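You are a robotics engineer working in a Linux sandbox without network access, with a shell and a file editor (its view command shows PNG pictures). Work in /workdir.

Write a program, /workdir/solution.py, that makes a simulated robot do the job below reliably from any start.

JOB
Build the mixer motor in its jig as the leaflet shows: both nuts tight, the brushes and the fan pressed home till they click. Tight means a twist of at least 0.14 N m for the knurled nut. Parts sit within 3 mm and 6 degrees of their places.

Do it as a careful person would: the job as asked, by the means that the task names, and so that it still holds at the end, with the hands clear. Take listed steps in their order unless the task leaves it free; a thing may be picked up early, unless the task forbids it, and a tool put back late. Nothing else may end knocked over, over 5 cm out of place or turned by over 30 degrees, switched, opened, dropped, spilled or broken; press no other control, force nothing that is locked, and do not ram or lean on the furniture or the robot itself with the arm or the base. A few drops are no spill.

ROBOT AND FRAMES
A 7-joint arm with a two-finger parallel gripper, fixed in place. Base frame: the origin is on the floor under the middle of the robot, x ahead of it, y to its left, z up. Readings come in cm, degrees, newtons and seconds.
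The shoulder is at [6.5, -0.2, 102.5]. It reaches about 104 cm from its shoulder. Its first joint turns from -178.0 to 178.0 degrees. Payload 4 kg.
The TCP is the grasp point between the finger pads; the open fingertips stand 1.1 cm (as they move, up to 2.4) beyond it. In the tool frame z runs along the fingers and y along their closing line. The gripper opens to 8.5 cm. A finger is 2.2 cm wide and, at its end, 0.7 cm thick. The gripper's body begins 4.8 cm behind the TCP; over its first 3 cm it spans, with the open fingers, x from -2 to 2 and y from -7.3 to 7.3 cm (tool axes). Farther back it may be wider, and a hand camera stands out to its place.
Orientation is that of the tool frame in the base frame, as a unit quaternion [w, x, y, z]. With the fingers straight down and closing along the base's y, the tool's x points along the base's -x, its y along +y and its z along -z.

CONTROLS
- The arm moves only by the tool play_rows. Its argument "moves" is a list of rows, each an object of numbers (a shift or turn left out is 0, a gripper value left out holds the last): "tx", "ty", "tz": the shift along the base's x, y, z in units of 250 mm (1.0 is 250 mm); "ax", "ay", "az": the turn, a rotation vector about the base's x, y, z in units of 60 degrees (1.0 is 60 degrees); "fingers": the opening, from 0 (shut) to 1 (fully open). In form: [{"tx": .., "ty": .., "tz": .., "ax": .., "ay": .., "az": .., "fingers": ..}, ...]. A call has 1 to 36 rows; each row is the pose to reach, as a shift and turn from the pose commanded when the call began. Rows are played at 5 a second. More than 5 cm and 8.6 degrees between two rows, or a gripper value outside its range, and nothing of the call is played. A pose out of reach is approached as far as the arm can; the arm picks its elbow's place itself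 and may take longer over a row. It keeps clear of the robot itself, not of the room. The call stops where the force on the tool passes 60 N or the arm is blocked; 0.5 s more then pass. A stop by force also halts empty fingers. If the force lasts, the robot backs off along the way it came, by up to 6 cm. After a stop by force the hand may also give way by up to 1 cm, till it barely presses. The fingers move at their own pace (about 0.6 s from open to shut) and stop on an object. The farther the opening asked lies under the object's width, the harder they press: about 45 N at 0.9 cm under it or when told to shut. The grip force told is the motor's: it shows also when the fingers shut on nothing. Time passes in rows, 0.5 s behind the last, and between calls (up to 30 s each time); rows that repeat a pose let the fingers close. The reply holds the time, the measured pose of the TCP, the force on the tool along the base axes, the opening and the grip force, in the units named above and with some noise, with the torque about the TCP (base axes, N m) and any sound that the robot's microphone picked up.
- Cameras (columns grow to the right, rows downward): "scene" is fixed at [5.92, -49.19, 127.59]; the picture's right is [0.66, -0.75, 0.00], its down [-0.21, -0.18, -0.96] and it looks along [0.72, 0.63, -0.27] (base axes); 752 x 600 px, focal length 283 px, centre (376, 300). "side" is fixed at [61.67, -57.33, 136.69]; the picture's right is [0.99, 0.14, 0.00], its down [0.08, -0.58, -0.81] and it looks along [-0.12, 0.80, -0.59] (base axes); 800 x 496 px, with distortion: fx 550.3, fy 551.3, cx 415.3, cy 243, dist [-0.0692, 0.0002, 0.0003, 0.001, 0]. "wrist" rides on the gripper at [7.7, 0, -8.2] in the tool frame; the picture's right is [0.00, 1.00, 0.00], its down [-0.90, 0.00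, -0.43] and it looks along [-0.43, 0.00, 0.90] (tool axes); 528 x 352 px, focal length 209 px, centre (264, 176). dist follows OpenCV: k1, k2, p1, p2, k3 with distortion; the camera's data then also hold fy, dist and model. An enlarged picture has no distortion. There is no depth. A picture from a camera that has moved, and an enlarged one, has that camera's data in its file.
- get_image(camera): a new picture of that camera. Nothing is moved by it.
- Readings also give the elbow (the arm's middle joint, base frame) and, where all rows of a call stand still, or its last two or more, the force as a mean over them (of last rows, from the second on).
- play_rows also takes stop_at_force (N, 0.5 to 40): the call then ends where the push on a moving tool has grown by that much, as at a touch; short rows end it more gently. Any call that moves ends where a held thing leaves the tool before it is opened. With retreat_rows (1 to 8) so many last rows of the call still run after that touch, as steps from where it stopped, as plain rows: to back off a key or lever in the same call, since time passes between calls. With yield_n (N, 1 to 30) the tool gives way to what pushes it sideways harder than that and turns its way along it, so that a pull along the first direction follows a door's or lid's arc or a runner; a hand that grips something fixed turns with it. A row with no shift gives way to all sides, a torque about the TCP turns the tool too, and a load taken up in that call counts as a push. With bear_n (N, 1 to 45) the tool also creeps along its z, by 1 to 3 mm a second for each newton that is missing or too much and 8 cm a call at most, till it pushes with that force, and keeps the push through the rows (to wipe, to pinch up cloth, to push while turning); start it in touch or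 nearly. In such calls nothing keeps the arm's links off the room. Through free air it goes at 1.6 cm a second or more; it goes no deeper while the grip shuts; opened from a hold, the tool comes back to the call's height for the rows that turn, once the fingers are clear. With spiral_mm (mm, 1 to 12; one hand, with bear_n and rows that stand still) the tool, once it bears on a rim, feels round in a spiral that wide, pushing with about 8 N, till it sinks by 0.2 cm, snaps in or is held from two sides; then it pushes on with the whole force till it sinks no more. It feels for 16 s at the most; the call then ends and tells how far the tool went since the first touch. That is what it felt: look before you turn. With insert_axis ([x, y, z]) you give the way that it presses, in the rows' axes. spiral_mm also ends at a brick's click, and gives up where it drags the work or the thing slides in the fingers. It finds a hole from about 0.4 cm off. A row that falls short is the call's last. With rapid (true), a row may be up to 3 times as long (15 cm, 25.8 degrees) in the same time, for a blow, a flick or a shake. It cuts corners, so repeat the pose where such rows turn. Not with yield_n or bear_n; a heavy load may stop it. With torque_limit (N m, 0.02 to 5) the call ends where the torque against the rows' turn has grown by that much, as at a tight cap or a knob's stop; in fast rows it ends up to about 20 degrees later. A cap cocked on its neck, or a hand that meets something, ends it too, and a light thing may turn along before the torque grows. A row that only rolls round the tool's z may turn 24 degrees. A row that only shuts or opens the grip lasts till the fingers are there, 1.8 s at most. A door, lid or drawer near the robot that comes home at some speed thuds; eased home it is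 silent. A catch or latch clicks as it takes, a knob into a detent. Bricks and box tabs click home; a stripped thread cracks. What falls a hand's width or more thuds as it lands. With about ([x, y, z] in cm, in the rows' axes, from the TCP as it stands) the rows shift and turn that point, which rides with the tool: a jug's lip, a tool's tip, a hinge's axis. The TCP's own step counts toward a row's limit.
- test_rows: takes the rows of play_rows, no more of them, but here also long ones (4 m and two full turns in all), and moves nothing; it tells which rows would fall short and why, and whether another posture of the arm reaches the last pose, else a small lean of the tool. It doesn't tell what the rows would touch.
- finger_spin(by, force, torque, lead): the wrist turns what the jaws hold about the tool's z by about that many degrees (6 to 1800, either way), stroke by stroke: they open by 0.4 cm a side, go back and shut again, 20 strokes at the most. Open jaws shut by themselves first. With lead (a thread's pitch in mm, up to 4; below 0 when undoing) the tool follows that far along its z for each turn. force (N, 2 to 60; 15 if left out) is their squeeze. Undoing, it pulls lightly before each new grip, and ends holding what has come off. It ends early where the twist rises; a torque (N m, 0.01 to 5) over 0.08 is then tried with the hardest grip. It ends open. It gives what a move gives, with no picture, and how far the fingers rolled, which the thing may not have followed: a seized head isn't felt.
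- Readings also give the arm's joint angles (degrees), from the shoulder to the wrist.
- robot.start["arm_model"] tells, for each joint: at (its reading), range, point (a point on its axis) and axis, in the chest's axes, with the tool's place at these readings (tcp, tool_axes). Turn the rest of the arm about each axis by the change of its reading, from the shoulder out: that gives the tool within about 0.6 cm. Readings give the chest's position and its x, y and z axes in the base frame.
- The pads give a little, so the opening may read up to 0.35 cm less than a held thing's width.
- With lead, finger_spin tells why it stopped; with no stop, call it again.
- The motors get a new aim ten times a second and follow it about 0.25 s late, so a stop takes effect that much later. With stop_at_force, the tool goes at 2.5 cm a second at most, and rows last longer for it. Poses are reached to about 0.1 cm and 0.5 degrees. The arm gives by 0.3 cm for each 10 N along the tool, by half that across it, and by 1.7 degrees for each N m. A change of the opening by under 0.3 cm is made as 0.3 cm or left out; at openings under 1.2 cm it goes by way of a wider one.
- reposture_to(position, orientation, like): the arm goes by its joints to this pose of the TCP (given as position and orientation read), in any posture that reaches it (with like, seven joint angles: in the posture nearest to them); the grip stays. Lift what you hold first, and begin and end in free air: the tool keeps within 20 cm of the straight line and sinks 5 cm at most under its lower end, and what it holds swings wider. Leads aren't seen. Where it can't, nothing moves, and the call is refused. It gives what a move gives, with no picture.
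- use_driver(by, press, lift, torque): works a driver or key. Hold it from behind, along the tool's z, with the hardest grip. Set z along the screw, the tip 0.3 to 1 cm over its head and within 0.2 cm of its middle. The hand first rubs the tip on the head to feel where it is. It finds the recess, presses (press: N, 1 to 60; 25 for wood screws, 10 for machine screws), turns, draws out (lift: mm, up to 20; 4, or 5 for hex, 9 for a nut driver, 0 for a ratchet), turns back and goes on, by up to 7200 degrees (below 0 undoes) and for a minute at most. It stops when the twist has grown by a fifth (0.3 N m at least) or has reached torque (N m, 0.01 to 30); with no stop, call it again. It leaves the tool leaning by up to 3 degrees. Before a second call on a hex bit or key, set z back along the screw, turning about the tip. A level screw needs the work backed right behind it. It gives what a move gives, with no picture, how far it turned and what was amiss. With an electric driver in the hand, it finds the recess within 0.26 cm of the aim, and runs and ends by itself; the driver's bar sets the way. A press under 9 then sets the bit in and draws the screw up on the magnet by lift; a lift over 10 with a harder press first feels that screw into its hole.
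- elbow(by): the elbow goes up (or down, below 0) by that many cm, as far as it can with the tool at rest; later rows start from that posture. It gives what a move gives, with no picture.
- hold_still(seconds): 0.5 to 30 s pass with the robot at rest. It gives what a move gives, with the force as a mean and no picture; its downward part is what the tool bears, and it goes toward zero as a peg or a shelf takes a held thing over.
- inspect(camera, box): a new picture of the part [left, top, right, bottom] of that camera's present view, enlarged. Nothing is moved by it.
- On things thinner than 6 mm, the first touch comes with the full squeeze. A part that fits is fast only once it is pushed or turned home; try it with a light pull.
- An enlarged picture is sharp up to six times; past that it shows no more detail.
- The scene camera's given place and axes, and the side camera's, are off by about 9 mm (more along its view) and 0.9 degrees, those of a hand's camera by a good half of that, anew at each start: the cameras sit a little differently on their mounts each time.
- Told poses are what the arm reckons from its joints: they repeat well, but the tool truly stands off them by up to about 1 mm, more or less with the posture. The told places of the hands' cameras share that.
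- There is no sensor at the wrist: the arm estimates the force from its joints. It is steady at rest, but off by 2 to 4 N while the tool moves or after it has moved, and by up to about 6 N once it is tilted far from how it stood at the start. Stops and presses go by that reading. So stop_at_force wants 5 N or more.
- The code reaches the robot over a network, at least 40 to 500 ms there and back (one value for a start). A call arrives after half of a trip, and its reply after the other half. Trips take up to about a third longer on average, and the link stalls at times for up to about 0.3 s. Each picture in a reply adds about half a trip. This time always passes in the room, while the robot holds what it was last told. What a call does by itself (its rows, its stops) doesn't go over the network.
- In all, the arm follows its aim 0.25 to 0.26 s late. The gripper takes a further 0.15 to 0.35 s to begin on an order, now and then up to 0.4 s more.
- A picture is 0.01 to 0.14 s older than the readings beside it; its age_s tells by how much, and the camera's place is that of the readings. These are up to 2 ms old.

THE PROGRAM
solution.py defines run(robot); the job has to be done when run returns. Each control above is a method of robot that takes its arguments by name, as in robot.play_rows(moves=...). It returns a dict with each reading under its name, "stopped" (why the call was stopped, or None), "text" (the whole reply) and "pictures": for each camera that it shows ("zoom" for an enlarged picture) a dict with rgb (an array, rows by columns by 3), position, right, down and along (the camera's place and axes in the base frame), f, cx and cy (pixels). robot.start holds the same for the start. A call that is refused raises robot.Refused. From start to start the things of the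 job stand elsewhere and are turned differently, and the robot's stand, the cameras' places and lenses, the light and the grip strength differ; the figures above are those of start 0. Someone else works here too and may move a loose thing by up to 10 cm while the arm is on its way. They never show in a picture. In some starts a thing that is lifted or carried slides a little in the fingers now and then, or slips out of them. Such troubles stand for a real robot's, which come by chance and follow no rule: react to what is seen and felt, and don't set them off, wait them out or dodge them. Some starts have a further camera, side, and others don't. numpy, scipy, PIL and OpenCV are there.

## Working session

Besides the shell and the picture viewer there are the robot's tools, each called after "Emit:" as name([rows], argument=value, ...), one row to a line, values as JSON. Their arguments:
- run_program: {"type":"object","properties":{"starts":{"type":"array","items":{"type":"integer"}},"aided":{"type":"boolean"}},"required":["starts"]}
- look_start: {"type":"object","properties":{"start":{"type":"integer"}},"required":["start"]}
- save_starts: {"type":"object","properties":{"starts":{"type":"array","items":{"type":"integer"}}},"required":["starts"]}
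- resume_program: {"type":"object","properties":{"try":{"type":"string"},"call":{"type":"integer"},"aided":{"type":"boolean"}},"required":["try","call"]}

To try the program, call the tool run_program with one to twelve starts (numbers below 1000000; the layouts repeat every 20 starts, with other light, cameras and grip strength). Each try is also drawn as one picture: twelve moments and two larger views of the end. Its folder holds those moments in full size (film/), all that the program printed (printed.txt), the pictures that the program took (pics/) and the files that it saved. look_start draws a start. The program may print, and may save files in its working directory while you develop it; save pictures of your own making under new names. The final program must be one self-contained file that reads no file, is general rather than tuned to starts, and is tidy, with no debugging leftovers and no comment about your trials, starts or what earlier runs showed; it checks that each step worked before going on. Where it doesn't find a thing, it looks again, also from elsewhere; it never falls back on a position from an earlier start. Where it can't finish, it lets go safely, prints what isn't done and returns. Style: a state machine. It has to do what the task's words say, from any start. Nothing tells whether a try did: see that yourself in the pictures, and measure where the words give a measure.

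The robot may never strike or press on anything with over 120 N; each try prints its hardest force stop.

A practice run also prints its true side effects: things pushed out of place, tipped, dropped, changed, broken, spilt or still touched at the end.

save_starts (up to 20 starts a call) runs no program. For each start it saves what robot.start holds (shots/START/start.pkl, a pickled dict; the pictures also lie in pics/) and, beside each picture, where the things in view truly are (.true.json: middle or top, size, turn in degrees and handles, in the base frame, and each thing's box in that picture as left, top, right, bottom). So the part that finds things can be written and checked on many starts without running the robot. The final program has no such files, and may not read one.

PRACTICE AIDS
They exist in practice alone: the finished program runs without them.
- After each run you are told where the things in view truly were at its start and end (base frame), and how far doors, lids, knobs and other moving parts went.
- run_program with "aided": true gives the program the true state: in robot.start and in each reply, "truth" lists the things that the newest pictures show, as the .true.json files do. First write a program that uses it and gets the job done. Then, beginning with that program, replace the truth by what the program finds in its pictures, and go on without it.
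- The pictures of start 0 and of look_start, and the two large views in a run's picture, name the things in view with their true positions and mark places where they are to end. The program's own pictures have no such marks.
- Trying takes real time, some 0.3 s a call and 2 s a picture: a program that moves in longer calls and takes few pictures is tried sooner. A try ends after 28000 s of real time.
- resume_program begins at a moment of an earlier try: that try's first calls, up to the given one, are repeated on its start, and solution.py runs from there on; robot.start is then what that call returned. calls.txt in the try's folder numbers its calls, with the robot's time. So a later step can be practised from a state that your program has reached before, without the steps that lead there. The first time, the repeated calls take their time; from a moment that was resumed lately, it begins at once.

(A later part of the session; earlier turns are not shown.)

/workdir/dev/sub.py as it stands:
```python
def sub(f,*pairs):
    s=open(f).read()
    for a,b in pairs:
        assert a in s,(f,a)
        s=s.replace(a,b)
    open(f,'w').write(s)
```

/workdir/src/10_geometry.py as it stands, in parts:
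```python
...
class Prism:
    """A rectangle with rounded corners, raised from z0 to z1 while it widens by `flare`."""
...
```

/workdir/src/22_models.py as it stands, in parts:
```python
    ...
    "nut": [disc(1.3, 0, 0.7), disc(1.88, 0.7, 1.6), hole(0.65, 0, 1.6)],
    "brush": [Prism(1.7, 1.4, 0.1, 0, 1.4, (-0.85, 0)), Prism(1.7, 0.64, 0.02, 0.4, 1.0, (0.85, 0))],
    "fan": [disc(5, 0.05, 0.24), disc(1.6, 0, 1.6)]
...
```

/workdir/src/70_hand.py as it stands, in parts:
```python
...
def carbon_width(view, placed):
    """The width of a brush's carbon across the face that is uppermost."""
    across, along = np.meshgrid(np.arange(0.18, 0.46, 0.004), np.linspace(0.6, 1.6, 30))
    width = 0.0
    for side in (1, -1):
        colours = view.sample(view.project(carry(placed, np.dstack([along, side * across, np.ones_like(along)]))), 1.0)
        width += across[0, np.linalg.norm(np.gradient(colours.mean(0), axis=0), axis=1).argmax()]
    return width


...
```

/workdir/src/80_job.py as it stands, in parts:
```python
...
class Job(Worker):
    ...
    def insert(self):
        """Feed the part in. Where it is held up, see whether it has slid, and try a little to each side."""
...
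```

```bash
cd /workdir && cat src/60_grasp.py src/62_staging.py; cat /tmp/t11.py; cat dev/harness.py dev/h_rep.py
```

```text
# ---------------------------------------------------------------- the steps, and grasps that suit them

# A grip pinches a line that runs along the part's z, from z0 to z1. `yaws` are the headings of the
# hand camera in the part's frame and `pitches` the fingers' angles to that line (None: any). The pads
# keep above `floor` (None: the grip only serves to shift the part).
Grip = namedtuple("Grip", "at z0 z1 floor width yaws cost pitches", defaults=[None])
ACROSS = (0, 180)
ALONG = (90, 270)
ASLANT = tuple(a + b for a in ACROSS for b in (-45, -30, -15, 15, 30, 45))
GRIPS = {
    "lower bracket": [Grip(at, 13.6, 16.5, 13.4, 0.58, yaws, cost)
                      for at in STUDS for yaws, cost in ((ALONG, 0), (None, 0.6))]
                     + [Grip(at, 5.6, 8.0, None, 0.58, ALONG + ACROSS, 0.3) for at in STUDS],
    "bearing": [Grip((0, 0), 0.15, 0.7, 0.13, 2.2, None, 0)],
    "air baffle": [Grip((0, 0), 0.8, 1.7, 0.8, 6.1, ACROSS, 0), Grip((0, 0), 0.8, 1.7, 0.8, 6.1, ASLANT, 0.8)],
    "field coil": [Grip((0, 0), 3.8, 6.3, 3.5, 5.5, ACROSS, 0), Grip((0, 0), 3.8, 6.3, 3.5, 5.7, ASLANT, 1.5),
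                   Grip((0, 0), 6.5, 7.2, None, 5.0, ALONG, 2, (-90, -80, 80, 90))],
    "armature": [Grip((0, 0), 11.5, 13.5, 10.9, 2.38, None, 0), Grip((0, 0), 6, 9, 3, 3.57, None, 3),
                 Grip((0, 0), 6.5, 9, None, 3.57, None, 0),
                 Grip((0, 0), 0.2, 1.8, None, 0.78, None, 6), Grip((0, 0), 14.7, 16.2, None, 0.78, None, 6)],
    "sleeve": [Grip((0, 0), 2.2, 4.2, 1.2, 1.2, None, 0)],
    "upper bracket": [Grip((0, 0), 1.2, 3.1, 1.0, 6.4, ACROSS, 0)]
                     + [Grip((0, y), 1.2, 3.1, 0.8, 2.2, ALONG, 3) for y in (2.5, -2.5)],
    "nut": [Grip((0, 0), 0.7, 1.6, 0.8, 1.9, None, 0)],
    "brush": [Grip((-1.35, 0), 0, 1.4, 0.2, 1.4, (0,), 0), Grip((-0.85, 0), 0, 1.4, None, 1.4, ACROSS, 0),
              Grip((0, 0), 0.3, 1.1, None, 3.4, ALONG, 2)],
    "fan": [Grip((0, 0), 0, 1.2, 0.1, 5.0, None, 0)],
}

# A step brings a part to one of its `homes` in the motor's frame, going along `way` for `lead` cm from
# where it first meets the motor; the last `tight` cm take force. It may be let go `drops` short of home.
# `pitch` is the range of angles between the fingers and the part's axis, with the best in the middle.
# It is aimed from `hover` cm off, by the `guide`: how far round the entry to look, and at which parts.
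Step = namedtuple("Step", "title kind homes way lead tight drops pitch hover guide")
BY_STUD, BY_STUDS, BY_SHAFT = (3.4, ("lower bracket",)), (7.0, ("lower bracket",)), (3.4, ("armature",))


def turned(home, step):
    return [home @ spin(Z, angle) for angle in range(0, 360, step)]


STEPS = [
    Step("lower bracket", "lower bracket", turned(shift(), 180), -Z,
         lead=0.8, tight=0, drops=(0,), pitch=(-15, 0, 35), hover=1.2, guide=(10.0, ("jig",))),
    Step("lower bearing", "bearing", turned(shift(z=1.7), 15), -Z,
         lead=0.4, tight=0.4, drops=(0.27, 0.4), pitch=(30, 35, 50), hover=1.2, guide=(6.0, ("lower bracket",))),
    Step("air baffle", "air baffle", turned(shift(z=3.6), 180), -Z,
         lead=11.7, tight=0, drops=(2.0, 2.3, 2.6, 3.0), pitch=(-10, 0, 20), hover=2.0, guide=BY_STUDS),
    Step("field coil", "field coil", turned(shift(z=4.28), 180), -Z,
         lead=11.4, tight=0, drops=(0,), pitch=(-10, 0, 20), hover=2.0, guide=BY_STUDS),
    Step("armature", "armature", turned(shift(z=0.8), 15), -Z,
         lead=10.7, tight=0, drops=(0,), pitch=(-10, 0, 60), hover=1.0, guide=(7.0, None)),
    *[Step("sleeve", "sleeve", turned(shift(x, 0, 10.45), 15), -Z,
           lead=6.25, tight=0, drops=(0, 0.5), pitch=(-10, 0, 50), hover=2.0, guide=BY_STUD) for x, _ in STUDS],
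    Step("upper bracket", "upper bracket", turned(shift(z=12.15), 180), -Z,
         lead=3.85, tight=0, drops=(0,), pitch=(-10, 0, 20), hover=2.5, guide=BY_STUDS),
    Step("upper bearing", "bearing", turned(shift(z=15.5), 15), -Z,
         lead=3.0, tight=2.8, drops=(0.27, 0.4), pitch=(0, 0, 0), hover=2.5, guide=BY_SHAFT),
    *[Step("nut", "nut", turned(shift(x, 0, 15.22), 15), -Z,
           lead=1.45, tight=0.6, drops=(0.3,), pitch=(0, 0, 0), hover=2.5, guide=BY_STUD) for x, _ in STUDS],
    *[Step("brush", "brush", [shift(0, 3.2 * side, 12.3) @ spin(Z, -90 * side)], -side * Y,
           lead=1.7, tight=0.8, drops=(0.8,), pitch=(0, 0, 0), hover=1.0, guide=(5.0, ("upper bracket",)))
      for side in (1, -1)],
    Step("fan", "fan", turned(shift(z=17.0), 30), -Z,
         lead=1.5, tight=1.2, drops=(0,), pitch=(0, 0, 0), hover=5.0, guide=BY_SHAFT),
]
Grasp = namedtuple("Grasp", "hold grip pitch")      # `hold` is the tool's pose in the part's frame
Placing = namedtuple("Placing", "cost home drop")


def pad_corners(width):
    tip = tip_reach(width)
    return np.array([(x, 0, z) for x in (-1.1, 1.1) for z in (tip, tip - 3.8)])


def grasps(thing, arm, table, pitches, fitting):
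    """Grasps from above that keep off the table, for fitting the thing or for shifting it, each with its cost."""
    up = thing.pose[2, :3]
    outward = thing.pose[:3, :3].T @ (thing.centre - arm.shoulder) * (1, 1, 0)
    level = heading(up if np.hypot(*up[:2]) > 0.15 else outward)
    for grip in [grip for grip in GRIPS[thing.kind] if grip.floor is not None or not fitting]:
        tip, corners = tip_reach(grip.width), pad_corners(grip.width)
        line = np.c_[np.tile(grip.at, (12, 1)), np.linspace(grip.z0, grip.z1, 12)]
        for yaw in grip.yaws or level + np.arange(0, 360, 15):
            for pitch in grip.pitches or pitches:
                rotation = turn(Z, yaw) @ turn(Y, -pitch) @ tool_down(0)
                if rotation[:, 2] @ up > -0.45 or abs(rotation[:, 1] @ up) > (0.45 if fitting else 0.72):
                    continue
                for aside in (0,) if pitch == 0 and up[2] > 0.9 else (0, -0.4, 0.4, -0.7, 0.7, -0.88, 0.88):
                    hold = pose(line.mean(0) - rotation @ (aside, 0, tip - 1.4), rotation)
                    lowest = min(hand_lowest(thing.pose @ hold, opening) for opening in (grip.width, open_wide(grip)))
                    clearance = 0.17 if between(rotation[:, 2], -up) < 15 else 0.09
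                    back = (table + clearance - lowest) / -(rotation[:, 2] @ up)
                    if fitting and rotation[2, 2] < -0.2:
                        back = max(back, (grip.floor - carry(hold, corners)[:, 2].min()) / -rotation[2, 2])
                    hold = hold @ shift(z=-max(back, 0))
                    local = carry(inv(hold), line)
                    inside = (np.abs(local[:, 0]) < 1.02) & (local[:, 2] < tip - 0.03)
                    if inside.mean() > min(0.4, 0.6 / (grip.z1 - grip.z0)):
                        cost = grip.cost + 1.5 * (1 - inside.mean()) + 0.2 * abs(local[inside, 0].mean())
                        yield cost + 2 * abs(rotation[:, 1] @ up), Grasp(hold, grip, pitch)


def tightness(gap, least=0.15):
    return math.inf if gap < least else 0.25 * max(0.0, 1 / gap - 1)


def open_wide(grip):
    return min(FULL_OPEN, grip.width + 1.2)


def pick_cost(thing, grasp, room):
    opening, tool = open_wide(grasp.grip), thing.pose @ grasp.hold
    if hand_gap(grasp.hold, opening, thing.solid.skin, 0.3) < 0.2 or room.hand_gap(tool, grasp.grip.width, 0.3) < 0.05:
        return math.inf
    return tightness(min(room.hand_gap(tool @ shift(z=-back), opening, 1.0) for back in (0, 2, 4.5)), 0.1)


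def best_placing(arm, room, step, frame, hold, width):
    """The cheapest way to bring a part, held so, to one of the step's homes."""
    way, best = frame[:3, :3] @ step.way, Placing(math.inf, None, 0)
    homes = [home @ spin(Z, -heading(hold[:, 1])) for home in step.homes] if step.kind in ROUND else step.homes
    costs = [max(strain(arm, pose(-way * back) @ frame @ home @ hold) for back in (0, step.lead + step.hover))
             for home in homes]
    for cost, index in sorted(zip(costs, range(len(costs)))):
        for drop in step.drops:
            total = cost + 0.5 * (drop - step.drops[0])
            if total < best.cost:
                tool = frame @ homes[index] @ hold
                gap = min(room.hand_gap(pose(-way * back) @ tool, width + 0.8, 1.0)
                          for back in np.linspace(drop + 0.12, max(step.lead, 3), 3))
                best = min(best, Placing(total + tightness(gap, 0.08), homes[index], drop), key=lambda p: p.cost)
    return best


def best_grasp(arm, room, thing, candidates, place_cost):
    """The cheapest of these grasps, counting the pick and what follows it."""
    ranked = []
    for cost, grasp in candidates:
        tool = thing.pose @ grasp.hold
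        cost += max(strain(arm, tool), strain(arm, shift(z=4) @ tool), strain(arm, tool @ shift(z=-4.5)))
        cost += sum(1.5 for tried in thing.tried
                    if apart(tried, tool) < 1.5 and np.trace(tried[:3, :3].T @ tool[:3, :3]) > 2.9)
        if cost < math.inf:
            ranked.append((cost, grasp))
    best_cost, best = math.inf, None
    for cost, grasp in sorted(ranked, key=lambda pair: pair[0]):
        if cost < best_cost:
            cost += pick_cost(thing, grasp, room)
        if cost < best_cost:
            cost += place_cost(grasp)
        if cost < best_cost:
            best_cost, best = cost, grasp
    return best_cost, best


def grasp_for_step(arm, room, thing, step, frame):
    least, best, most = step.pitch
    known = {}

    def place_cost(grasp):
        hold = grasp.hold
        if step.kind in ROUND:
            hold = spin(Z, -heading(hold[:, 1])) @ hold
        key = (np.round(hold, 2) + 0.0).tobytes()
        if key not in known:
            known[key] = best_placing(arm, room, step, frame, hold, grasp.grip.width).cost
        return known[key]

    candidates = grasps(thing, arm, room.bench.support(thing.centre), range(least, most + 1, 5), True)
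    candidates = [(cost + abs(grasp.pitch - best) / 25, grasp) for cost, grasp in candidates]
    return best_grasp(arm, room, thing, candidates, place_cost)


# ---------------------------------------------------------------- putting a thing down for a better grasp

def topples(kind, rotation):
    """Whether a flat thing that is let go of in this attitude falls over onto its foot."""
    if kind not in ("air baffle", "upper bracket", "fan") or not 45 < between(rotation[:3, 2], Z) < 75:
        return False
    skin = SOLIDS[kind].skin @ rotation[:3, :3].T
    return (skin[skin[:, 2].argmin()] - skin.mean(0))[:2] @ unit(rotation[:2, 2]) > 0.2


class Staging:
    """Ways to put a thing down on bare table. `sequel` tells what it then costs to go on with it."""

    def __init__(self, arm, bench, thing, sequel):
        self.arm, self.bench, self.thing, self.sequel = arm, bench, thing, sequel
        self.room, self.sequels, self.known = Room(bench, thing), {}, {}
        others = [other for other in bench.things + bench.mirages if other is not thing]
        self.taken = cKDTree(np.vstack([other.skin[:, :2] for other in others]))
        self.spots = self.free_spots()

    def free_spots(self):
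        """Points with room round them within easy reach, well apart, each with its cost."""
        arm, jig = self.arm, self.bench.all("jig")[0]
        polar = np.array([(bearing, distance) for bearing in np.arange(-40, 100, 2.0) for distance in range(40, 68, 2)])
        angle = np.radians(polar[:, 0])
        points = arm.shoulder[:2] + polar[:, 1:] * np.c_[np.cos(angle), np.sin(angle)]
        clear = self.taken.query(points)[0] - min(self.thing.solid.size, 4.5)
        edge = inset(self.bench.outline, points) - min(self.thing.solid.size, 4.5)
        costs = (3 * ramp(clear, 5.5, 0.8) + 2 * ramp(edge, 10, 2) + ramp(np.abs(polar[:, 1] - 54), 5, 16)
                 + ramp(np.linalg.norm(points - jig.centre[:2], axis=1), 18, 8)
                 + np.linalg.norm(points - self.thing.centre[:2], axis=1) / 50)
        spots = []
        for i in np.argsort(costs):
            alone = all(math.dist(points[i], spot[:2]) > 6 for _, spot in spots)
            if alone and clear[i] > 0.8 and edge[i] > 2 and len(spots) < 6:
                spots.append((costs[i], np.r_[points[i], self.bench.height]))
        return spots

    def after(self, index, placed):
        """What it costs to go on with the thing once it is put down so at this spot."""
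        if topples(self.thing.kind, placed):
            placed = at_rest(self.thing.solid, swing(placed[:3, 2], Z) @ placed[:3, :3], self.spots[index][1])
        lying = abs(placed[2, 2]) < 0.5
        yaw = heading(placed[:, 2]) if lying else 0 if self.thing.kind in (*ROUND, "fan") else heading(placed[:, 0])
        key = (index, round(placed[2, 2], 1), round(yaw / 30) % 12)
        if key not in self.sequels:
            self.sequels[key] = self.sequel(Thing(self.thing.kind, placed))
        return self.sequels[key]

    def attitudes(self, hold):
        """How the thing, held so, might be put down. A flat one, held from below, may be left to topple upright."""
        kind, closing, fingers = self.thing.kind, hold[:3, 1] * (1, 1, 0), hold[:3, 2]
        resting = [turn(closing, angle) for angle in range(0, 360, 90) if rests_well(kind, turn(closing, angle))]
        resting += [swing(up, Z) for up in ups(kind, KINDS[kind].falls, -fingers)]
        tipped = [turn(closing, angle) for angle in (61, -61, 69, -69) if fingers[2] > 0]
        return resting + [rotation for rotation in tipped if topples(kind, rotation)]

    def best(self, hold, width):
        """The cheapest pose in which to put the thing down, held so, and its cost."""
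        arm, kind, solid, options = self.arm, self.thing.kind, self.thing.solid, []
        for rotation in self.attitudes(hold):
            lean = between(rotation @ hold[:3, 2], -Z)
            for index, (cost, point) in enumerate(self.spots if lean < 81 else ()):
                cost += max(0.0, lean - 63) / 4
                first = at_rest(solid, rotation, point)
                drop = self.bench.height - hand_lowest(first @ hold, width + 0.8)
                if drop < (0.45 if kind == "brush" else 0.1):
                    for yaw in range(0, 360, 30):
                        placed = nudged(first, (0, 0, 0, 0, 0, yaw), solid.middle)
                        options.append((cost + 4 * max(drop, 0) + strain(arm, placed @ hold), index, placed))
        best_cost, best = math.inf, None
        for cost, index, placed in sorted(options, key=lambda option: option[0]):
            if cost < best_cost:
                footprint, tool = carry(placed, solid.skin[::5]), placed @ hold
                clear, edge = self.taken.query(footprint[:, :2])[0].min(), inset(self.bench.outline, footprint).min()
                if clear < 0.8 or edge < 1.5:
                    continue
                gap = self.room.hand_gap(tool, min(width + 0.8, FULL_OPEN), 1.0)
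                cost += strain(arm, tool @ shift(z=-4.5)) + 2 * tightness(gap, 0.5)
            if cost < best_cost:
                cost += self.after(index, placed)
            if cost < best_cost:
                best_cost, best = cost, placed
        return best_cost, best

    def grasp(self):
        """The cheapest grasp with which to shift the thing, and its cost."""
        def place_cost(grasp):
            hold = grasp.hold
            if self.thing.kind in (*ROUND, "fan"):
                hold = spin(Z, -heading(hold[:, 1])) @ hold
            key = (np.round(hold, 1) + 0.0).tobytes()
                self.known[key] = self.best(hold, grasp.grip.width)[0]

        def unease(grasp):
            """For a leaning hand, and for the lever of the thing's weight."""
            pinch = carry(thing.pose, (*grasp.grip.at, (grasp.grip.z0 + grasp.grip.z1) / 2))
            return between((thing.pose @ grasp.hold)[:3, 2], -Z) / 50 + math.dist(pinch[:2], thing.centre[:2]) / 2.5

        thing = self.thing
        candidates = grasps(thing, self.arm, self.bench.support(thing.centre), range(-180, 180, 10), False)
        candidates = [(cost + unease(grasp), grasp) for cost, grasp in candidates]
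        return best_grasp(self.arm, self.room, thing, candidates, place_cost)


def lies_on(upper, lower):
    """Whether a thing that does not rest flat has some of its body right over the other."""
    if upper.flat or np.linalg.norm(upper.centre - lower.centre) > upper.solid.size + lower.solid.size:
        return False
    above, below = upper.skin, lower.skin
    distance, nearest = cKDTree(below[:, :2]).query(above[:, :2])
    near = distance < 0.3
    return bool(near.any() and above[near, 2].mean() > below[nearest[near], 2].mean())


def crowds(thing, frame):
    """Whether a loose thing lies where the lower bracket is to stand."""
    return bool((np.abs(carry(inv(frame), thing.skin)[:, :2]) < (5.3, 3.2)).all(1).any())
__name__='x'
exec(open('/workdir/dev/tools.py').read())
D=pickle.load(open('/tmp/brush.pkl','rb')); pairs=[]; out=[]
for c in D:
    class Ey: mount=c['mount']; doubt=c['doubt']
    v=View(c['z'],c['tool'],c['opening'],Ey); th=Thing('brush',v.tool@inv(c['hold']))
    placed,share=fit_in_hand(v,th,GRIPS['brush'][0],th.pose,[],(0.03,0.03,0.3,2),0.5)
    if 'bring' in c['name']:
        w=carbon_width(v,placed); m=inv(v.tool)@placed@c['hold0']
        print(c['name'][:20],f'w {w:.3f} share {share:.2f}',(carry(inv(v.tool)@placed,(1.7,0,.7))-carry(inv(c['hold0']),(1.7,0,.7))).round(2),rotvec(m).round(1))
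        if w>0.62 and share>0.5 and abs(v.tool[2,3]-78.7)<1: pairs.append((v,placed))
loop_report(SOLIDS['brush'],pairs)


# ======== development harness
import pickle, sys, types, time, traceback, os
LOG = {'n': 0, 'file': None, 'robot': None, 'truth': {}}
def fmt(v):
    if isinstance(v, (np.ndarray, list, tuple)) and len(v) and not isinstance(v[0], str): return np.array2string(np.asarray(v, float), precision=2, suppress_small=True).replace('\n', '')
    return f'{v:.2f}' if isinstance(v, float) else str(v)
def log(*a):
    with open('log.txt', 'a') as f: print(f"[{LOG['robot'].calls}]", *a, file=f)
def note(what, thing=None, placed=None, share=None, views=(), show=None, when=True, **kw):
    s = what
    if not when: return
    if what == 'stock': return stock(kw['job'], [t for t in kw['job'].bench.things if t.kind in KINDS and not hasattr(t, 'logged')])
    if thing is not None:
        s += f' {thing.kind} share {share:.2f} at {fmt(carry(placed, thing.solid.middle))} moved {fmt(carry(placed, thing.solid.middle) - thing.centre)} rot {fmt(rotvec(placed @ inv(thing.pose)))}'
        show = (views, [(thing.solid, placed)])
        if what in ('verified', 'located', 'traced') and 'truth' in LOG['robot'].start:
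            LOG['robot'].hold_still(seconds=0.5)
            T = [t for t in LOG['truth'].values() if NAMES.get(t['name']) == thing.kind]
            if T: t = min(T, key=lambda t: math.dist(t['centre'], carry(placed, thing.solid.middle))); s += f" TRUE {t['centre']} tilt {t['tilt']}"
    elif share is not None: kw['share'] = share
    if show:
        ims = []
        for v in show[0]:
            im = np.ascontiguousarray(v.rgb.copy())
            for solid, at in show[1]:
                job = LOG['job']
                others = job.bench.screens(at[:3, 3], thing) if job.bench else []
                others = [(a, b) for a, b in others if not (a.prisms is solid.prisms and apart(b, at) < 1)]
                e = v.visible(solid, at, others)
                for u, w in v.project(carry(at, e[:, :3])): cv2.circle(im, (int(u * 16), int(w * 16)), 12, (0, 255, 0), -1, cv2.LINE_AA, 4)
            ims.append(im)
        name = f"n{LOG['robot'].calls:04d}_{what.replace(' ', '')}.jpg"
        cv2.imwrite(name, np.hstack(ims)[..., ::-1], [cv2.IMWRITE_JPEG_QUALITY, 85])
    if what == 'push' and LOG.get('watch'):
        LOG['truth'].clear(); LOG['robot'].hold_still(seconds=0.5); kw['T'] = str([true(k) for k in LOG['watch']])
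    if what in ('census', 'free fit'): return
    log(s, ' '.join(f'{k}={fmt(v)}' for k, v in kw.items()))
class Counting:
    def __init__(self, robot, calls=0): self._r, self.calls, self.start, self.Refused = robot, calls, robot.start, robot.Refused
    def __getattr__(self, name):
        f = getattr(self._r, name)
        def call(**kw):
            r = f(**kw); self.calls += 1
            if r.get('stopped') and 'stop_at_force' not in kw: log('STOP', name, r['stopped'])
            if 'heard' in r['text']: log('HEARD', heard(r['text']))
            if 'joint angles' in r and (abs(r['joint angles'][4]) > 150 or abs(r['joint angles'][2]) > 95): log('JOINTS', r['joint angles'])
            if r.get('stopped') and 'stop_at_force' in kw and 'changed by as much' not in r['stopped']: log('STOP', r['stopped'])
            olds = list(LOG['truth'])
            for t in r.get('truth', []) or []:
                old = [k for k in olds if k[0] == t['name']]; job = LOG.get('job')
                if len(old) < sum(u['name'] == t['name'] for u in r['truth']) or len(old) < (KINDS[NAMES[t['name']]].count if NAMES.get(t['name']) in KINDS else 1): old = []
                if job and job.bench and old and min(math.dist(k[1], t['centre']) for k in old) > 0.6 and not (job.held and job.held.kind == NAMES.get(t['name'])) and math.dist(t['centre'][:2], job.jig.centre[:2]) > 6:
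                    log('MOVED', t['name'], t['centre'], t['tilt'], 'from', min((k[1] for k in old), key=lambda c: math.dist(c, t['centre'])), 'tcp', r.get('position'))
                for k in [k for k in LOG['truth'] if k[0] == t['name'] and math.dist(k[1], t['centre']) < 1]: del LOG['truth'][k]
                LOG['truth'][t['name'], tuple(t['centre'])] = t
            return r
        return call
def heard(text): return [l for l in text.split('\n') if any(k in l for k in ('sound', 'click', 'thud', 'heard'))]
def stock(job, new):
    T = truth_census(job)
    for a in new: a.logged = True
    def err(a): return min([np.linalg.norm(a.centre - t.centre) for t in T if t.kind == a.kind] or [99])
    log('stock', ' '.join(f'{a.kind[:4]}{err(a):.1f}' for a in new), 'missing', job.missing())
def surveyed(job): job.arm.read(job.arm.robot.hold_still(seconds=0.5))
NAMES = {"lower bracket": "lower bracket", "sealed bearing": "bearing", "mixer armature": "armature", "air baffle": "air baffle", "field coil": "field coil", "upper bracket": "upper bracket", "spacer sleeve": "sleeve", "knurled nut": "nut", "carbon brush": "brush", "cooling fan": "fan", "drilled block": "block", "parts board": "board", "leaflet": "leaflet"}
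def from_truth(t):
    kind = NAMES.get(t['name'])
    if not kind: return None
    R = turn(Z, t['yaw']); c = np.array(t['centre'], float)
    if kind == 'leaflet': return Thing(kind, pose(np.r_[c[:2], 72] - R @ Y * 9.65, R @ turn(X, 62.5)))
    if kind == 'brush': R = turn(Z, t['yaw'] + 90)
    elif t['tilt'] > 5: R = R @ turn(X, t['tilt'])
    return Thing(kind, pose(c - R @ SOLIDS[kind].middle, R))
def truth_census(job): return [x for x in map(from_truth, LOG['truth'].values()) if x]
if 'census' not in globals(): census = truth_census
def load_chart(U, d):
    c = Chart.__new__(Chart); c.views, o = U(open(d + '/chart.pkl', 'rb')).load(); c.open = [p.astype(np.float32) for p in o]; c.ground = [hue_map(v, 'table', 'wood') for v in c.views]
    return c
class P(pickle.Pickler):
    def persistent_id(self, o):
        if isinstance(o, Counting): return 'robot'
        if isinstance(o, Chart):
            if not os.path.exists('chart.pkl'):
                with open('chart.pkl', 'wb') as f: P(f).dump((o.views, [p.astype(np.float16) for p in o.open]))
            return 'chart'
        if isinstance(o, type) and o.__name__ in globals() and globals()[o.__name__] is o and o.__module__ == Thing.__module__: return 'class ' + o.__name__
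        if isinstance(o, Solid) : return 'solid ' + [k for k, v in SOLIDS.items() if v.prisms is o.prisms][0]
class U(pickle.Unpickler):
    def persistent_load(self, i):
        if i == 'chart': return load_chart(U, '/workdir/runs/' + os.path.dirname(RESUME.split()[0]))
        return LOG['robot'] if i == 'robot' else globals()[i[6:]] if i.startswith('class') else SOLIDS[i[6:]]
View.__getstate__ = lambda self: {**self.__dict__, 'blurred': {}, 'fields': {}}
def run(robot):
    LOG['robot'] = r = Counting(robot)
    if RESUME:
        global STOP
        job, state, r.calls = min((U(open('/workdir/runs/' + f, 'rb')).load() for f in RESUME.split()), key=lambda s: math.dist(s[0].arm.tool[:3, 3], robot.start['position']))
        if isinstance(STOP, int): STOP = (len(job.done) + STOP, 'choose')
        state = FROM_STATE or state
        for k, v in dict(reason=None, entering=False, fast=True, mends=0, unsure=False, shares=[0.4], origin=None, first_chart=None).items(): job.__dict__.setdefault(k, v)
        job.arm.__dict__.setdefault('gripping', job.held is not None)
        for t in (job.bench.things if job.bench else []): t.__dict__.setdefault('misses', 0); t.__dict__.setdefault('doubted', False)
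    else: job, state = Job(r), 'survey'
    LOG['job'] = job; t0 = time.time()
    try:
        if 'hook' in globals(): state = hook(job, state)
        while state:
            log('==', state, STEPS[min(len(job.done), 13)].title, f't={time.time() - t0:.0f}')
            with open(f's{r.calls:04d}_{len(job.done)}_{state}.pkl', 'wb') as f: P(f).dump((job, state, r.calls))
            if STOP and (len(job.done), state) == STOP: break
            state = job.advance(state) if hasattr(job, 'advance') else getattr(job, state)()
    except Exception:
        log(traceback.format_exc()[-900:])
    print('done', len(job.done), state, job.reason)
def side(job, point, name, half=3.0, cam='side'):
    p = pickle.load(open(f'/workdir/shots/{START}/start.pkl', 'rb'))['pictures'][cam]
    q = carry(inv(camera_pose(p)), point); u, v = q[:2] / q[2] * p['f'] + (p['cx'], p['cy']); h = max(half * p['f'] / q[2], 40)
    z = LOG['robot'].inspect(camera=cam, box=[int(u - 1.6 * h), int(v - h), int(u + 1.6 * h), int(v + h)])['pictures']['zoom']
    cv2.imwrite(name + '.jpg', z['rgb'][..., ::-1])
def true(kind): return [(t['centre'], t['tilt']) for t in LOG['truth'].values() if NAMES.get(t['name']) == kind]
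START = 0

def hook(job, state):
    S = pickle.load(open('/workdir/shots/337/start.pkl', 'rb')); arm = job.arm
    model, chest = S["arm_model"], np.array(S["chest position"]); points = np.array(model["point"]) + chest
    arm.axles = list(zip(points, model["axis"], model["at"])); arm.modelled = pose(model["tcp"] + chest, np.transpose(model["tool_axes"]))
    return state
```

```bash
cd /workdir && python - <<'E'
import sys; sys.path.insert(0,'dev')
from sub import sub
sub('src/22_models.py',("Prism(1.7, 0.64, 0.02, 0.4, 1.0, (0.85, 0))","Prism(1.7, 0.6, 0.02, 0.425, 0.975, (0.85, 0))"))
sub('src/60_grasp.py',("pitch=(0, 0, 0), hover=1.0, guide=(5.0","pitch=(0, 0, 0), hover=2.5, guide=(5.0"))
sub('src/70_hand.py',("np.arange(0.18, 0.46, 0.004)","np.arange(0.2, 0.38, 0.004)"))
E
python /tmp/t11.py 2>&1 | tail -70; cat src/55_census.py | sed -n 1,120p
```

```text
061_start335/s0986_1 w 0.568 share 0.55 [-0.05  0.    0.33] [ 0.  -2.4  0.2]
061_start335/s0991_1 w 0.600 share 0.76 [-0.48 -0.    1.03] [-0.  -7.5 -0.2]
061_start335/s1132_1 w 0.548 share 0.49 [0.02 0.01 0.09] [0.3 0.8 0.3]
061_start335/s1137_1 w 0.568 share 0.56 [0.02 0.   0.27] [ 0.3 -2.4  0.2]
061_start335/s1282_1 w 0.560 share 0.50 [-0.    0.02  0.06] [0.1 1.  0.4]
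061_start335/s1429_1 w 0.560 share 0.51 [0.09 0.02 0.03] [0.2 1.5 0.5]
061_start335/s1434_1 w 0.568 share 0.58 [0.09 0.   0.23] [ 0.2 -2.4  0.3]
061_start335/s1581_1 w 0.556 share 0.50 [-0.05  0.01  0.08] [-0.3  1.2  0. ]
061_start335/s1731_1 w 0.556 share 0.51 [-0.11  0.02  0.15] [0.3 0.7 0.2]
061_start335/s1802_1 w 0.596 share 0.70 [-0.06  0.01  0.04] [-0.2  1.3  0.1]
061_start336/s0531_1 w 0.584 share 0.66 [ 0.01 -0.01  0.03] [-0.1 -0.2  0.3]
061_start336/s0636_1 w 0.592 share 0.62 [ 0.02 -0.03  0.07] [ 0.1  1.3 -0.1]
061_start336/s0641_1 w 0.600 share 0.52 [ 0.02 -0.02  0.06] [ 0.2  1.8 -0. ]
061_start338/s6656_1 w 0.604 share 0.66 [ 0.04 -0.04  0.01] [-0.3  0.8 -0.6]
061_start338/s6701_1 w 0.600 share 0.65 [-0.01 -0.    0.  ] [-0.2  0.9 -0.1]
061_start338/s6774_1 w 0.600 share 0.69 [-0.   -0.03 -0.  ] [-0.1  0.7 -0.4]
061_start339/s0600_1 w 0.604 share 0.74 [-0.08  0.    0.09] [ 0.2  0.4 -0.1]
061_start339/s0693_1 w 0.608 share 0.72 [-0.11  0.02  0.  ] [-0.4  0.5  0.2]
052_start101/s0528_1 w 0.604 share 0.66 [-0.01 -0.01 -0.03] [-0.2  1.1  0.1]
052_start101/s0532_1 w 0.616 share 0.52 [-0.   -0.01  0.14] [-0.3 -1.8  0.2]
052_start101/s0602_1 w 0.608 share 0.67 [-0.11 -0.01  0.12] [ 0.  -0.6  0.2]
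052_start104/s0682_1 w 0.596 share 0.66 [0.03 0.05 0.04] [0.1 0.9 0.4]
052_start104/s0733_1 w 0.596 share 0.70 [-0.07  0.07 -0.03] [0.3 0.9 0.3]
052_start105/s0524_1 w 0.596 share 0.59 [ 0.01 -0.02 -0.  ] [ 0.1  0.1 -0.2]
052_start105/s0570_1 w 0.612 share 0.58 [-0.   -0.05 -0.01] [-0.1  0.  -0.4]
052_start106/s0599_1 w 0.612 share 0.67 [ 0.01 -0.01 -0.04] [-0.2 -0.   0. ]
052_start106/s0672_1 w 0.612 share 0.64 [ 0.04 -0.01 -0.05] [-0.3 -0.   0.2]
052_start110/s0624_1 w 0.596 share 0.69 [ 0.04 -0.02 -0.01] [ 0.2 -0.  -0. ]
052_start110/s0628_1 w 0.608 share 0.55 [ 0.04 -0.03  0.23] [ 0.2 -4.  -0. ]
052_start110/s0707_1 w 0.600 share 0.67 [ 0.   -0.02 -0.01] [0.3 0.7 0. ]
052_start110/s0711_1 w 0.612 share 0.60 [ 0.01 -0.02  0.15] [ 0.3 -2.2 -0.1]
052_start111/s0651_1 w 0.592 share 0.58 [-0.03  0.01  0.03] [0.  0.1 0. ]
052_start111/s0702_1 w 0.592 share 0.58 [0.1  0.   0.05] [-0.2 -0.2  0.3]
052_start112/s0714_1 w 0.608 share 0.61 [ 0.04 -0.04 -0.04] [0.  0.1 0. ]
052_start112/s0770_1 w 0.612 share 0.65 [-0.04 -0.05  0.02] [-0.1  1.4 -0.1]
052_start113/s0562_1 w 0.604 share 0.62 [-0.02  0.03  0.05] [0.3 0.9 0.4]
052_start113/s0643_1 w 0.612 share 0.60 [-0.08  0.03  0.04] [-0.   0.5  0.2]
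052_start114/s0600_1 w 0.596 share 0.70 [-0.03  0.08  0.03] [0.  0.4 0.3]
052_start114/s0689_1 w 0.596 share 0.65 [ 0.03  0.07 -0.02] [-0.1  0.7  0.2]
052_start118/s0543_1 w 0.600 share 0.68 [-0.05  0.02  0.06] [-0.3  1.   0.4]
052_start118/s0592_1 w 0.596 share 0.67 [-0.02  0.01 -0.02] [-0.4  1.5  0.4]
054_start200/s0559_1 w 0.604 share 0.64 [0.02 0.   0.01] [0.2 0.7 0.3]
054_start200/s0607_1 w 0.604 share 0.63 [-0.02 -0.02  0.08] [ 0.1  0.4 -0.2]
054_start200/s0676_1 w 0.604 share 0.62 [ 0.03 -0.01  0.11] [-0.1  0.2 -0. ]
054_start201/s0508_1 w 0.584 share 0.67 [-0.04  0.02 -0.01] [-0.2 -0.1 -0. ]
054_start201/s0512_1 w 0.612 share 0.49 [-0.04  0.02  0.2 ] [-0.3 -3.  -0. ]
054_start201/s0566_1 w 0.584 share 0.61 [0.01 0.02 0.01] [0.4 0.1 0. ]
054_start201/s0571_1 w 0.604 share 0.63 [0.02 0.01 0.25] [ 0.3 -2.5 -0.3]
054_start202/s0526_1 w 0.608 share 0.70 [ 0.02 -0.06  0.02] [-0.2  0.1 -0.2]
054_start202/s0569_1 w 0.600 share 0.72 [ 0.   -0.06  0.02] [-0.1 -0.4 -0.1]
054_start202/s0573_1 w 0.608 share 0.52 [-0.   -0.05  0.17] [-0.1 -1.7  0. ]
054_start203/s0632_1 w 0.600 share 0.73 [-0.04  0.06 -0.02] [0.  1.3 0.5]
054_start203/s0733_1 w 0.600 share 0.70 [-0.04  0.03  0.03] [-0.2  0.9 -0.1]
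054_start204/s0774_1 w 0.600 share 0.69 [-0.06  0.04  0.1 ] [0.3 0.9 0.1]
054_start204/s0827_1 w 0.592 share 0.74 [-0.02  0.05  0.01] [-0.2  0.1  0.3]
054_start204/s0832_1 w 0.592 share 0.61 [-0.02  0.04  0.21] [-0.1  0.9  0.2]
054_start206/s0642_1 w 0.604 share 0.70 [ 0.01 -0.04  0.01] [-0.3  0.1  0.6]
054_start206/s0711_1 w 0.600 share 0.74 [-0.07 -0.05 -0.  ] [-0.   0.7  0.3]
054_start206/s0715_1 w 0.604 share 0.50 [-0.06 -0.06  0.13] [ 0.  -1.3  0.2]
054_start207/s0620_1 w 0.592 share 0.70 [-0.09 -0.05  0.04] [ 0.2  1.3 -0.3]
054_start207/s0661_1 w 0.596 share 0.72 [-0.03 -0.04  0.01] [-0.1  1.2  0.1]
054_start207/s0666_1 w 0.612 share 0.54 [-0.03 -0.05  0.24] [ 0. -4. -0.]
054_start208/s0539_1 w 0.588 share 0.66 [ 0.01 -0.06  0.01] [-0.   0.2 -0.4]
054_start208/s0600_1 w 0.588 share 0.68 [-0.01 -0.05  0.02] [ 0.  -0.  -0.7]
054_start215/s0676_1 w 0.608 share 0.63 [ 0.01 -0.06  0.01] [-0.2 -0.5 -0.1]
054_start215/s0680_1 w 0.608 share 0.55 [-0.01 -0.07  0.27] [-0.1 -4.4 -0.2]
054_start215/s0747_1 w 0.596 share 0.64 [ 0.01 -0.07 -0.03] [-0.1  0.  -0.2]
054_start216/s0616_1 w 0.604 share 0.60 [ 0.01 -0.01 -0.01] [-0.2 -0.   0. ]
054_start216/s0620_1 w 0.620 share 0.54 [ 0.01 -0.02  0.22] [-0.2 -2.5 -0.1]
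054_start216/s0691_1 w 0.604 share 0.62 [-0.04 -0.01  0.06] [ 0.   0.9 -0.1]


# ---------------------------------------------------------------- finding the things on the bench

# How many there are of a kind, its hues, the attitudes in which it rests, and those in which it may lie
# after a fall; each attitude with the turn about the vertical after which it looks the same (0: any turn).
Kind = namedtuple("Kind", "count hues rests falls", defaults=([],))
UPRIGHT, LYING, INVERTED = np.eye(3), turn(Y, 90), turn(Y, 180)
KINDS = {
    "board": Kind(1, ("wood",), [(UPRIGHT, 360)]),
    "block": Kind(1, ("brown",), [(UPRIGHT, 90)]),
    "armature": Kind(1, ("dark", "copper", "pale", "wood"), [(LYING, 360)]),
    "field coil": Kind(1, ("dark", "copper", "pale"), [(UPRIGHT, 180)],
                       [(turn(X, 90) @ turn(Z, roll), 180) for roll in (0, 33, -33)]),
    "lower bracket": Kind(1, ("pale",), [(UPRIGHT, 180)], [(turn(X, 98.3), 360), (turn(Y, 92.4), 360)]),
    "upper bracket": Kind(1, ("pale",), [(UPRIGHT, 180)], [(turn(Y, 32.9), 360), (turn(X, 90), 360), (INVERTED, 180)]),
    "air baffle": Kind(1, ("pale",), [(UPRIGHT, 180)], [(INVERTED, 180)]),
    "fan": Kind(1, ("pale",), [(UPRIGHT, 30)], [(INVERTED, 30)]),
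    "brush": Kind(2, ("red",), [(UPRIGHT, 360)], [(turn(Y, -90), 90)]),
    "bearing": Kind(2, ("pale", "dark"), [(UPRIGHT, 0)]),
    "nut": Kind(2, ("pale",), [(UPRIGHT, 0)], [(INVERTED, 0), (LYING, 360), (turn(Y, 64), 360)]),
    "sleeve": Kind(2, ("dark",), [(UPRIGHT, 0), (LYING, 180)]),
}
ROUND = ("bearing", "armature", "sleeve", "nut")
PIVOTS = {"brush": (-0.85, 0, 0.7), "armature": (0, 0, 7.3)}      # the middle of what shows best, if not of the whole


def at_rest(solid, rotation, point):
    """The pose in which a solid, turned so, has its middle over the point and its foot at the point's height."""
    lowest = (solid.skin @ rotation[2]).min() - solid.cell / 2
    return pose(np.r_[point[:2] - rotation[:2] @ solid.middle, point[2] - lowest], rotation)


def ups(kind, attitudes, near):
    """A thing's own directions that may point up in these attitudes; of a round thing, those nearest to `near`."""
    alike = range(0, 360, KINDS[kind].rests[0][1] or 360)
    return [turn(Z, yaw) @ attitude[2] for attitude, _ in attitudes
            for yaw in ([heading(near) - heading(attitude[2])] if kind in ROUND else alike)]


def either_end(kind, placed):
    """The pose and, for a thing whose ends are alike, its reverse; but neither with its top downward."""
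    if kind not in ("sleeve", "field coil"):
        return [placed]
    return [one for one in (placed, placed @ shift(z=SOLIDS[kind].high[2]) @ spin(X, 180)) if one[2, 2] > -0.15]


def likely_turns(kind, placed):
    """The pose, and those that a thing of this kind is easily mistaken in."""
    yaws = {"brush": range(0, 360, 30), "armature": (0, 180), "board": (0, 180), "fan": (0, 10, 20)}.get(kind, (0,))
    return [nudged(placed, (0, 0, 0, 0, 0, yaw), PIVOTS.get(kind, (0, 0, 0))) for yaw in yaws]


def other_rests(bench, kind, placed):
    """All the poses in which a thing of this kind could rest where this one is."""
    solid, poses = SOLIDS[kind], []
    pivot = PIVOTS.get(kind, solid.middle)
    point = carry(placed, pivot)
    for attitude, period in KINDS[kind].rests + KINDS[kind].falls:
        for yaw in np.arange(0, period or 1, 15 if kind == "sleeve" else np.clip(90 / solid.size, 10, 30)):
            flat = at_rest(solid, turn(Z, yaw) @ attitude, np.r_[point[:2], bench.support(point, kind)])
            poses.append(pose((point - carry(flat, pivot)) * (1, 1, 0)) @ flat)
    return poses


def likelihood(bench, kind, placed, views, screens):
    """How far a fit is to be trusted: less where it is mostly hidden, sunk into its support or inside another thing."""
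    solid, skin = SOLIDS[kind], carry(placed, SOLIDS[kind].skin)
    shown, whole = (sum(len(view.visible(solid, placed, others)) for view in views) for others in (screens, ()))
    sunk = bench.support(carry(placed, solid.middle), kind) - skin[:, 2].min()
    inside = max((other.covers(carry(inv(at), skin)).mean() for other, at in screens), default=0)
    return min(1.0, 1.5 * shown / max(whole, 1)) * (0.75 if sunk > 0.8 else 1) * (1 - 0.7 * ramp(inside, 0.3, 0.45))


class Chart:
    """What some views show of the bench, laid out on a grid."""

    def __init__(self, bench, views, centre, reach, cell=0.4):
        self.bench, self.views, self.cell = bench, views, cell
        across = np.arange(-reach, reach + cell / 2, cell)
        grid = np.meshgrid(centre[0] + across, centre[1] + across, [bench.height], indexing="ij")
        self.points = np.stack(grid, -1)[:, :, 0]
        self.open = [np.ones(view.rgb.shape[:2], np.float32) for view in views]
        self.ground = [hue_map(view, "table", "wood") for view in views]

    def blank(self, thing):
        """Count the pixels of a known thing as telling nothing about others."""
        for view, pixels in zip(self.views, self.open):
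            pixels[silhouette(view, thing.solid, thing.pose, 0.15)] = 0

    def keep_to(self, outline):
        """Count the pixels beyond the table's edge as telling nothing."""
        for view, pixels in zip(self.views, self.open):
            grid = np.stack(np.meshgrid(np.arange(2, view.size[0], 4), np.arange(2, view.size[1], 4)), -1)
            points = on_plane(view, grid.reshape(-1, 2), self.bench.height)
            inside = inset(outline, points).reshape(grid.shape[:2]) > 0.4
            pixels *= cv2.resize(inside.astype(np.float32), tuple(view.size), interpolation=cv2.INTER_NEAREST)

    def gather(self, maps, points):
        """The mean of the views' maps at these points, and how many views show each."""
        total, count = np.zeros(points.shape[:2], np.float32), np.zeros(points.shape[:2], np.float32)
        for view, values, pixels in zip(self.views, maps, self.open):
            frame = inv(view.camera).astype(np.float32)
            grid = view.pixels(points.astype(np.float32) @ frame[:3, :3].T + frame[:3, 3]).astype(np.float32)
            total += cv2.remap(values * pixels, grid, None, cv2.INTER_LINEAR)
            count += cv2.remap(pixels, grid, None, cv2.INTER_LINEAR)
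        return total / np.maximum(count, 0.3), count

    def hue(self, *hues):
        return self.gather([hue_map(view, *hues) for view in self.views], self.points)

    def bareness(self, thing):
        """How much of bare table or wood the views show where this thing would be; where they show nothing, some."""
        value, count = self.gather(self.ground, (thing.skin + thing.centre)[None] / 2)
        return float(np.where(count > 0.5, value, 0.6).mean())

    def changes(self, earlier, kind):
        """Poses at which something of this kind's size stands out, where the earlier chart had bare table or wood."""
        solid, layers = SOLIDS[kind], []
        floor = np.dstack([self.points[..., :2], self.bench.support(self.points)])
```

```bash
cd /workdir && sed -n 245,321p src/55_census.py; grep -n "brush" src/*.py | grep -v "^src/80_job.py:5[0-9][0-9]"
```

```text
        found = []
        for kind in set(kinds) & set(wanted):
            groups = [KINDS[kind].rests] + [[attitude] for attitude in KINDS[kind].falls if earlier]
            spots = [(hue, likely_turns(kind, guess), period > 0) for group in groups
                     for hue, guess, period in chart.proposals(kind, group, 30 if kind in small else 4)]
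            if earlier:
                spots += [(0.2, other_rests(bench, kind, guess), False) for guess in chart.changes(earlier, kind)]
            for hue, guesses, turning in spots:
                placed, edge = chart.confirm(kind, guesses, turning)
                thing = Thing(kind, placed)
                change = max(0.0, earlier.bareness(thing) - chart.bareness(thing)) if earlier else 0.0
                refuted = sum(other.kind == kind and overlaps(thing, other) for other in bench.mirages)
                found.append((edge + 0.3 * hue + 0.4 * change - 0.2 * refuted, thing))
        found.sort(key=lambda pair: -pair[0])
        note("census", kinds=kinds, found=found)
        for score, thing in found:
            if score > 0.36 and thing.kind in wanted and not any(overlaps(thing, other) for other in bench.things):
                wanted.remove(thing.kind)
                bench.things.append(thing)
                if thing.kind != "board":
                    chart.blank(thing)


def still_there(chart, thing):
    placed, score = chart.confirm(thing.kind, likely_turns(thing.kind, thing.pose), False, thing)
    return score > 0.22 and np.linalg.norm(carry(placed, thing.solid.middle) - thing.centre) < 1.0


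def settled(bench, kind, placed):
    """The nearest pose in which the thing rests on its support alone, and by how many cm it differs."""
    solid, options = SOLIDS[kind], []
    middle = carry(placed, solid.middle)
    foot = np.r_[middle[:2], bench.support(middle, kind)]
    for up in ups(kind, KINDS[kind].rests + KINDS[kind].falls, placed[2, :3]):
        flat = at_rest(solid, swing(placed[:3, :3] @ up, Z) @ placed[:3, :3], foot)
        options.append((flat, farthest(solid, flat, placed)))
    return min(options, key=lambda pair: pair[1])


def rests_well(kind, rotation):
    return any(between(up, rotation[2, :3]) < 2 for up in ups(kind, KINDS[kind].rests, rotation[2, :3]))


def fit_closely(bench, thing, views):
    """Fit a loose thing to close views. Returns its pose, the share of its contour found, and if it rests well."""
    kind, solid, screens = thing.kind, thing.solid, bench.screens(thing.centre, thing)
    rough = max(0.14, solid.size / 40)

    def best_of(guesses, keep, best=(None, -1.0)):
        reach, floor = max(1.15, 6 * rough), bench.height - 0.25
        tried = [search(solid, guess, views, reach, rough, (0,), 5 * rough, screens, floor) for guess in guesses]
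        for guess, _ in sorted(tried, key=lambda pair: -pair[1])[:keep]:
            placed, share = refine(solid, guess, views, (0.4, 0.4, 0.4, 6, 6, 5), 0.3, screens)
            share *= likelihood(bench, kind, placed, views, screens)
            best = max(best, (placed, share), key=lambda pair: pair[1])
        return best

    def doubtful(placed, share):
        skin = carry(placed, solid.skin)
        return share < 0.4 or settled(bench, kind, placed)[1] > 0.3 or (bench.support(skin) - skin[:, 2]).max() > 0.3

    best = best_of(likely_turns(kind, thing.pose), 2)
    if doubtful(*best) or kind in ("nut", "sleeve", "brush"):
        best = best_of(other_rests(bench, kind, thing.pose), 3, best)
    tilts = [turn(Z, yaw) @ X * size for size in (0.5, 1) for yaw in range(0, 360, 45)]
    for turns in (tilts, lattice(1, 1, 1) * 0.35, lattice(1, 1, 1) * 0.2):
        if doubtful(*best) and (turns is tilts or best[1] > 0.22):
            guesses = [nudged(best[0], np.r_[0, 0, 0, one * min(24, 110 / solid.size)], solid.middle) for one in turns]
            best = best_of(guesses, 4, best)
    placed, share = max(either_end(kind, best[0]), key=lambda one: one[:3, 2] @ thing.pose[:3, 2]), best[1]
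    flat, off = settled(bench, kind, placed)
    note("free fit", share=share, off=off)
    if off < 0.45:
        flat, flat_share = refine(solid, flat, views, (0.3, 0.3, 0.003, 0.02, 0.02, 3), 0.2, screens)
        if off < 0.3 or flat_share > share - 0.06:
            return flat, flat_share * likelihood(bench, kind, flat, views, screens), rests_well(kind, flat)
    return placed, share, False
src/22_models.py:50:    "brush": [Prism(1.7, 1.4, 0.1, 0, 1.4, (-0.85, 0)), Prism(1.7, 0.6, 0.02, 0.425, 0.975, (0.85, 0))],
src/55_census.py:19:    "brush": Kind(2, ("red",), [(UPRIGHT, 360)], [(turn(Y, -90), 90)]),
src/55_census.py:25:PIVOTS = {"brush": (-0.85, 0, 0.7), "armature": (0, 0, 7.3)}      # the middle of what shows best, if not of the whole
src/55_census.py:50:    yaws = {"brush": range(0, 360, 30), "armature": (0, 180), "board": (0, 180), "fan": (0, 10, 20)}.get(kind, (0,))
src/55_census.py:132:        skin = solid.skin[solid.skin[:, 0] < 0] if kind == "brush" else solid.skin
src/55_census.py:307:    if doubtful(*best) or kind in ("nut", "sleeve", "brush"):
src/60_grasp.py:27:    "brush": [Grip((-1.35, 0), 0, 1.4, 0.2, 1.4, (0,), 0), Grip((-0.85, 0), 0, 1.4, None, 1.4, ACROSS, 0),
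src/60_grasp.py:63:    *[Step("brush", "brush", [shift(0, 3.2 * side, 12.3) @ spin(Z, -90 * side)], -side * Y,
src/62_staging.py:69:                if drop < (0.45 if kind == "brush" else 0.1):
src/70_hand.py:48:    """The width of a brush's carbon across the face that is uppermost."""
src/80_job.py:13:MENDS = {"bearing": "seat", "nut": "screw", "brush": "pinch", "fan": "seat"}
src/80_job.py:371:        if step.kind == "brush":
src/80_job.py:611:        self.fast = self.fast or thing.kind in ("brush", "fan") and "snap" in self.arm.heard
```

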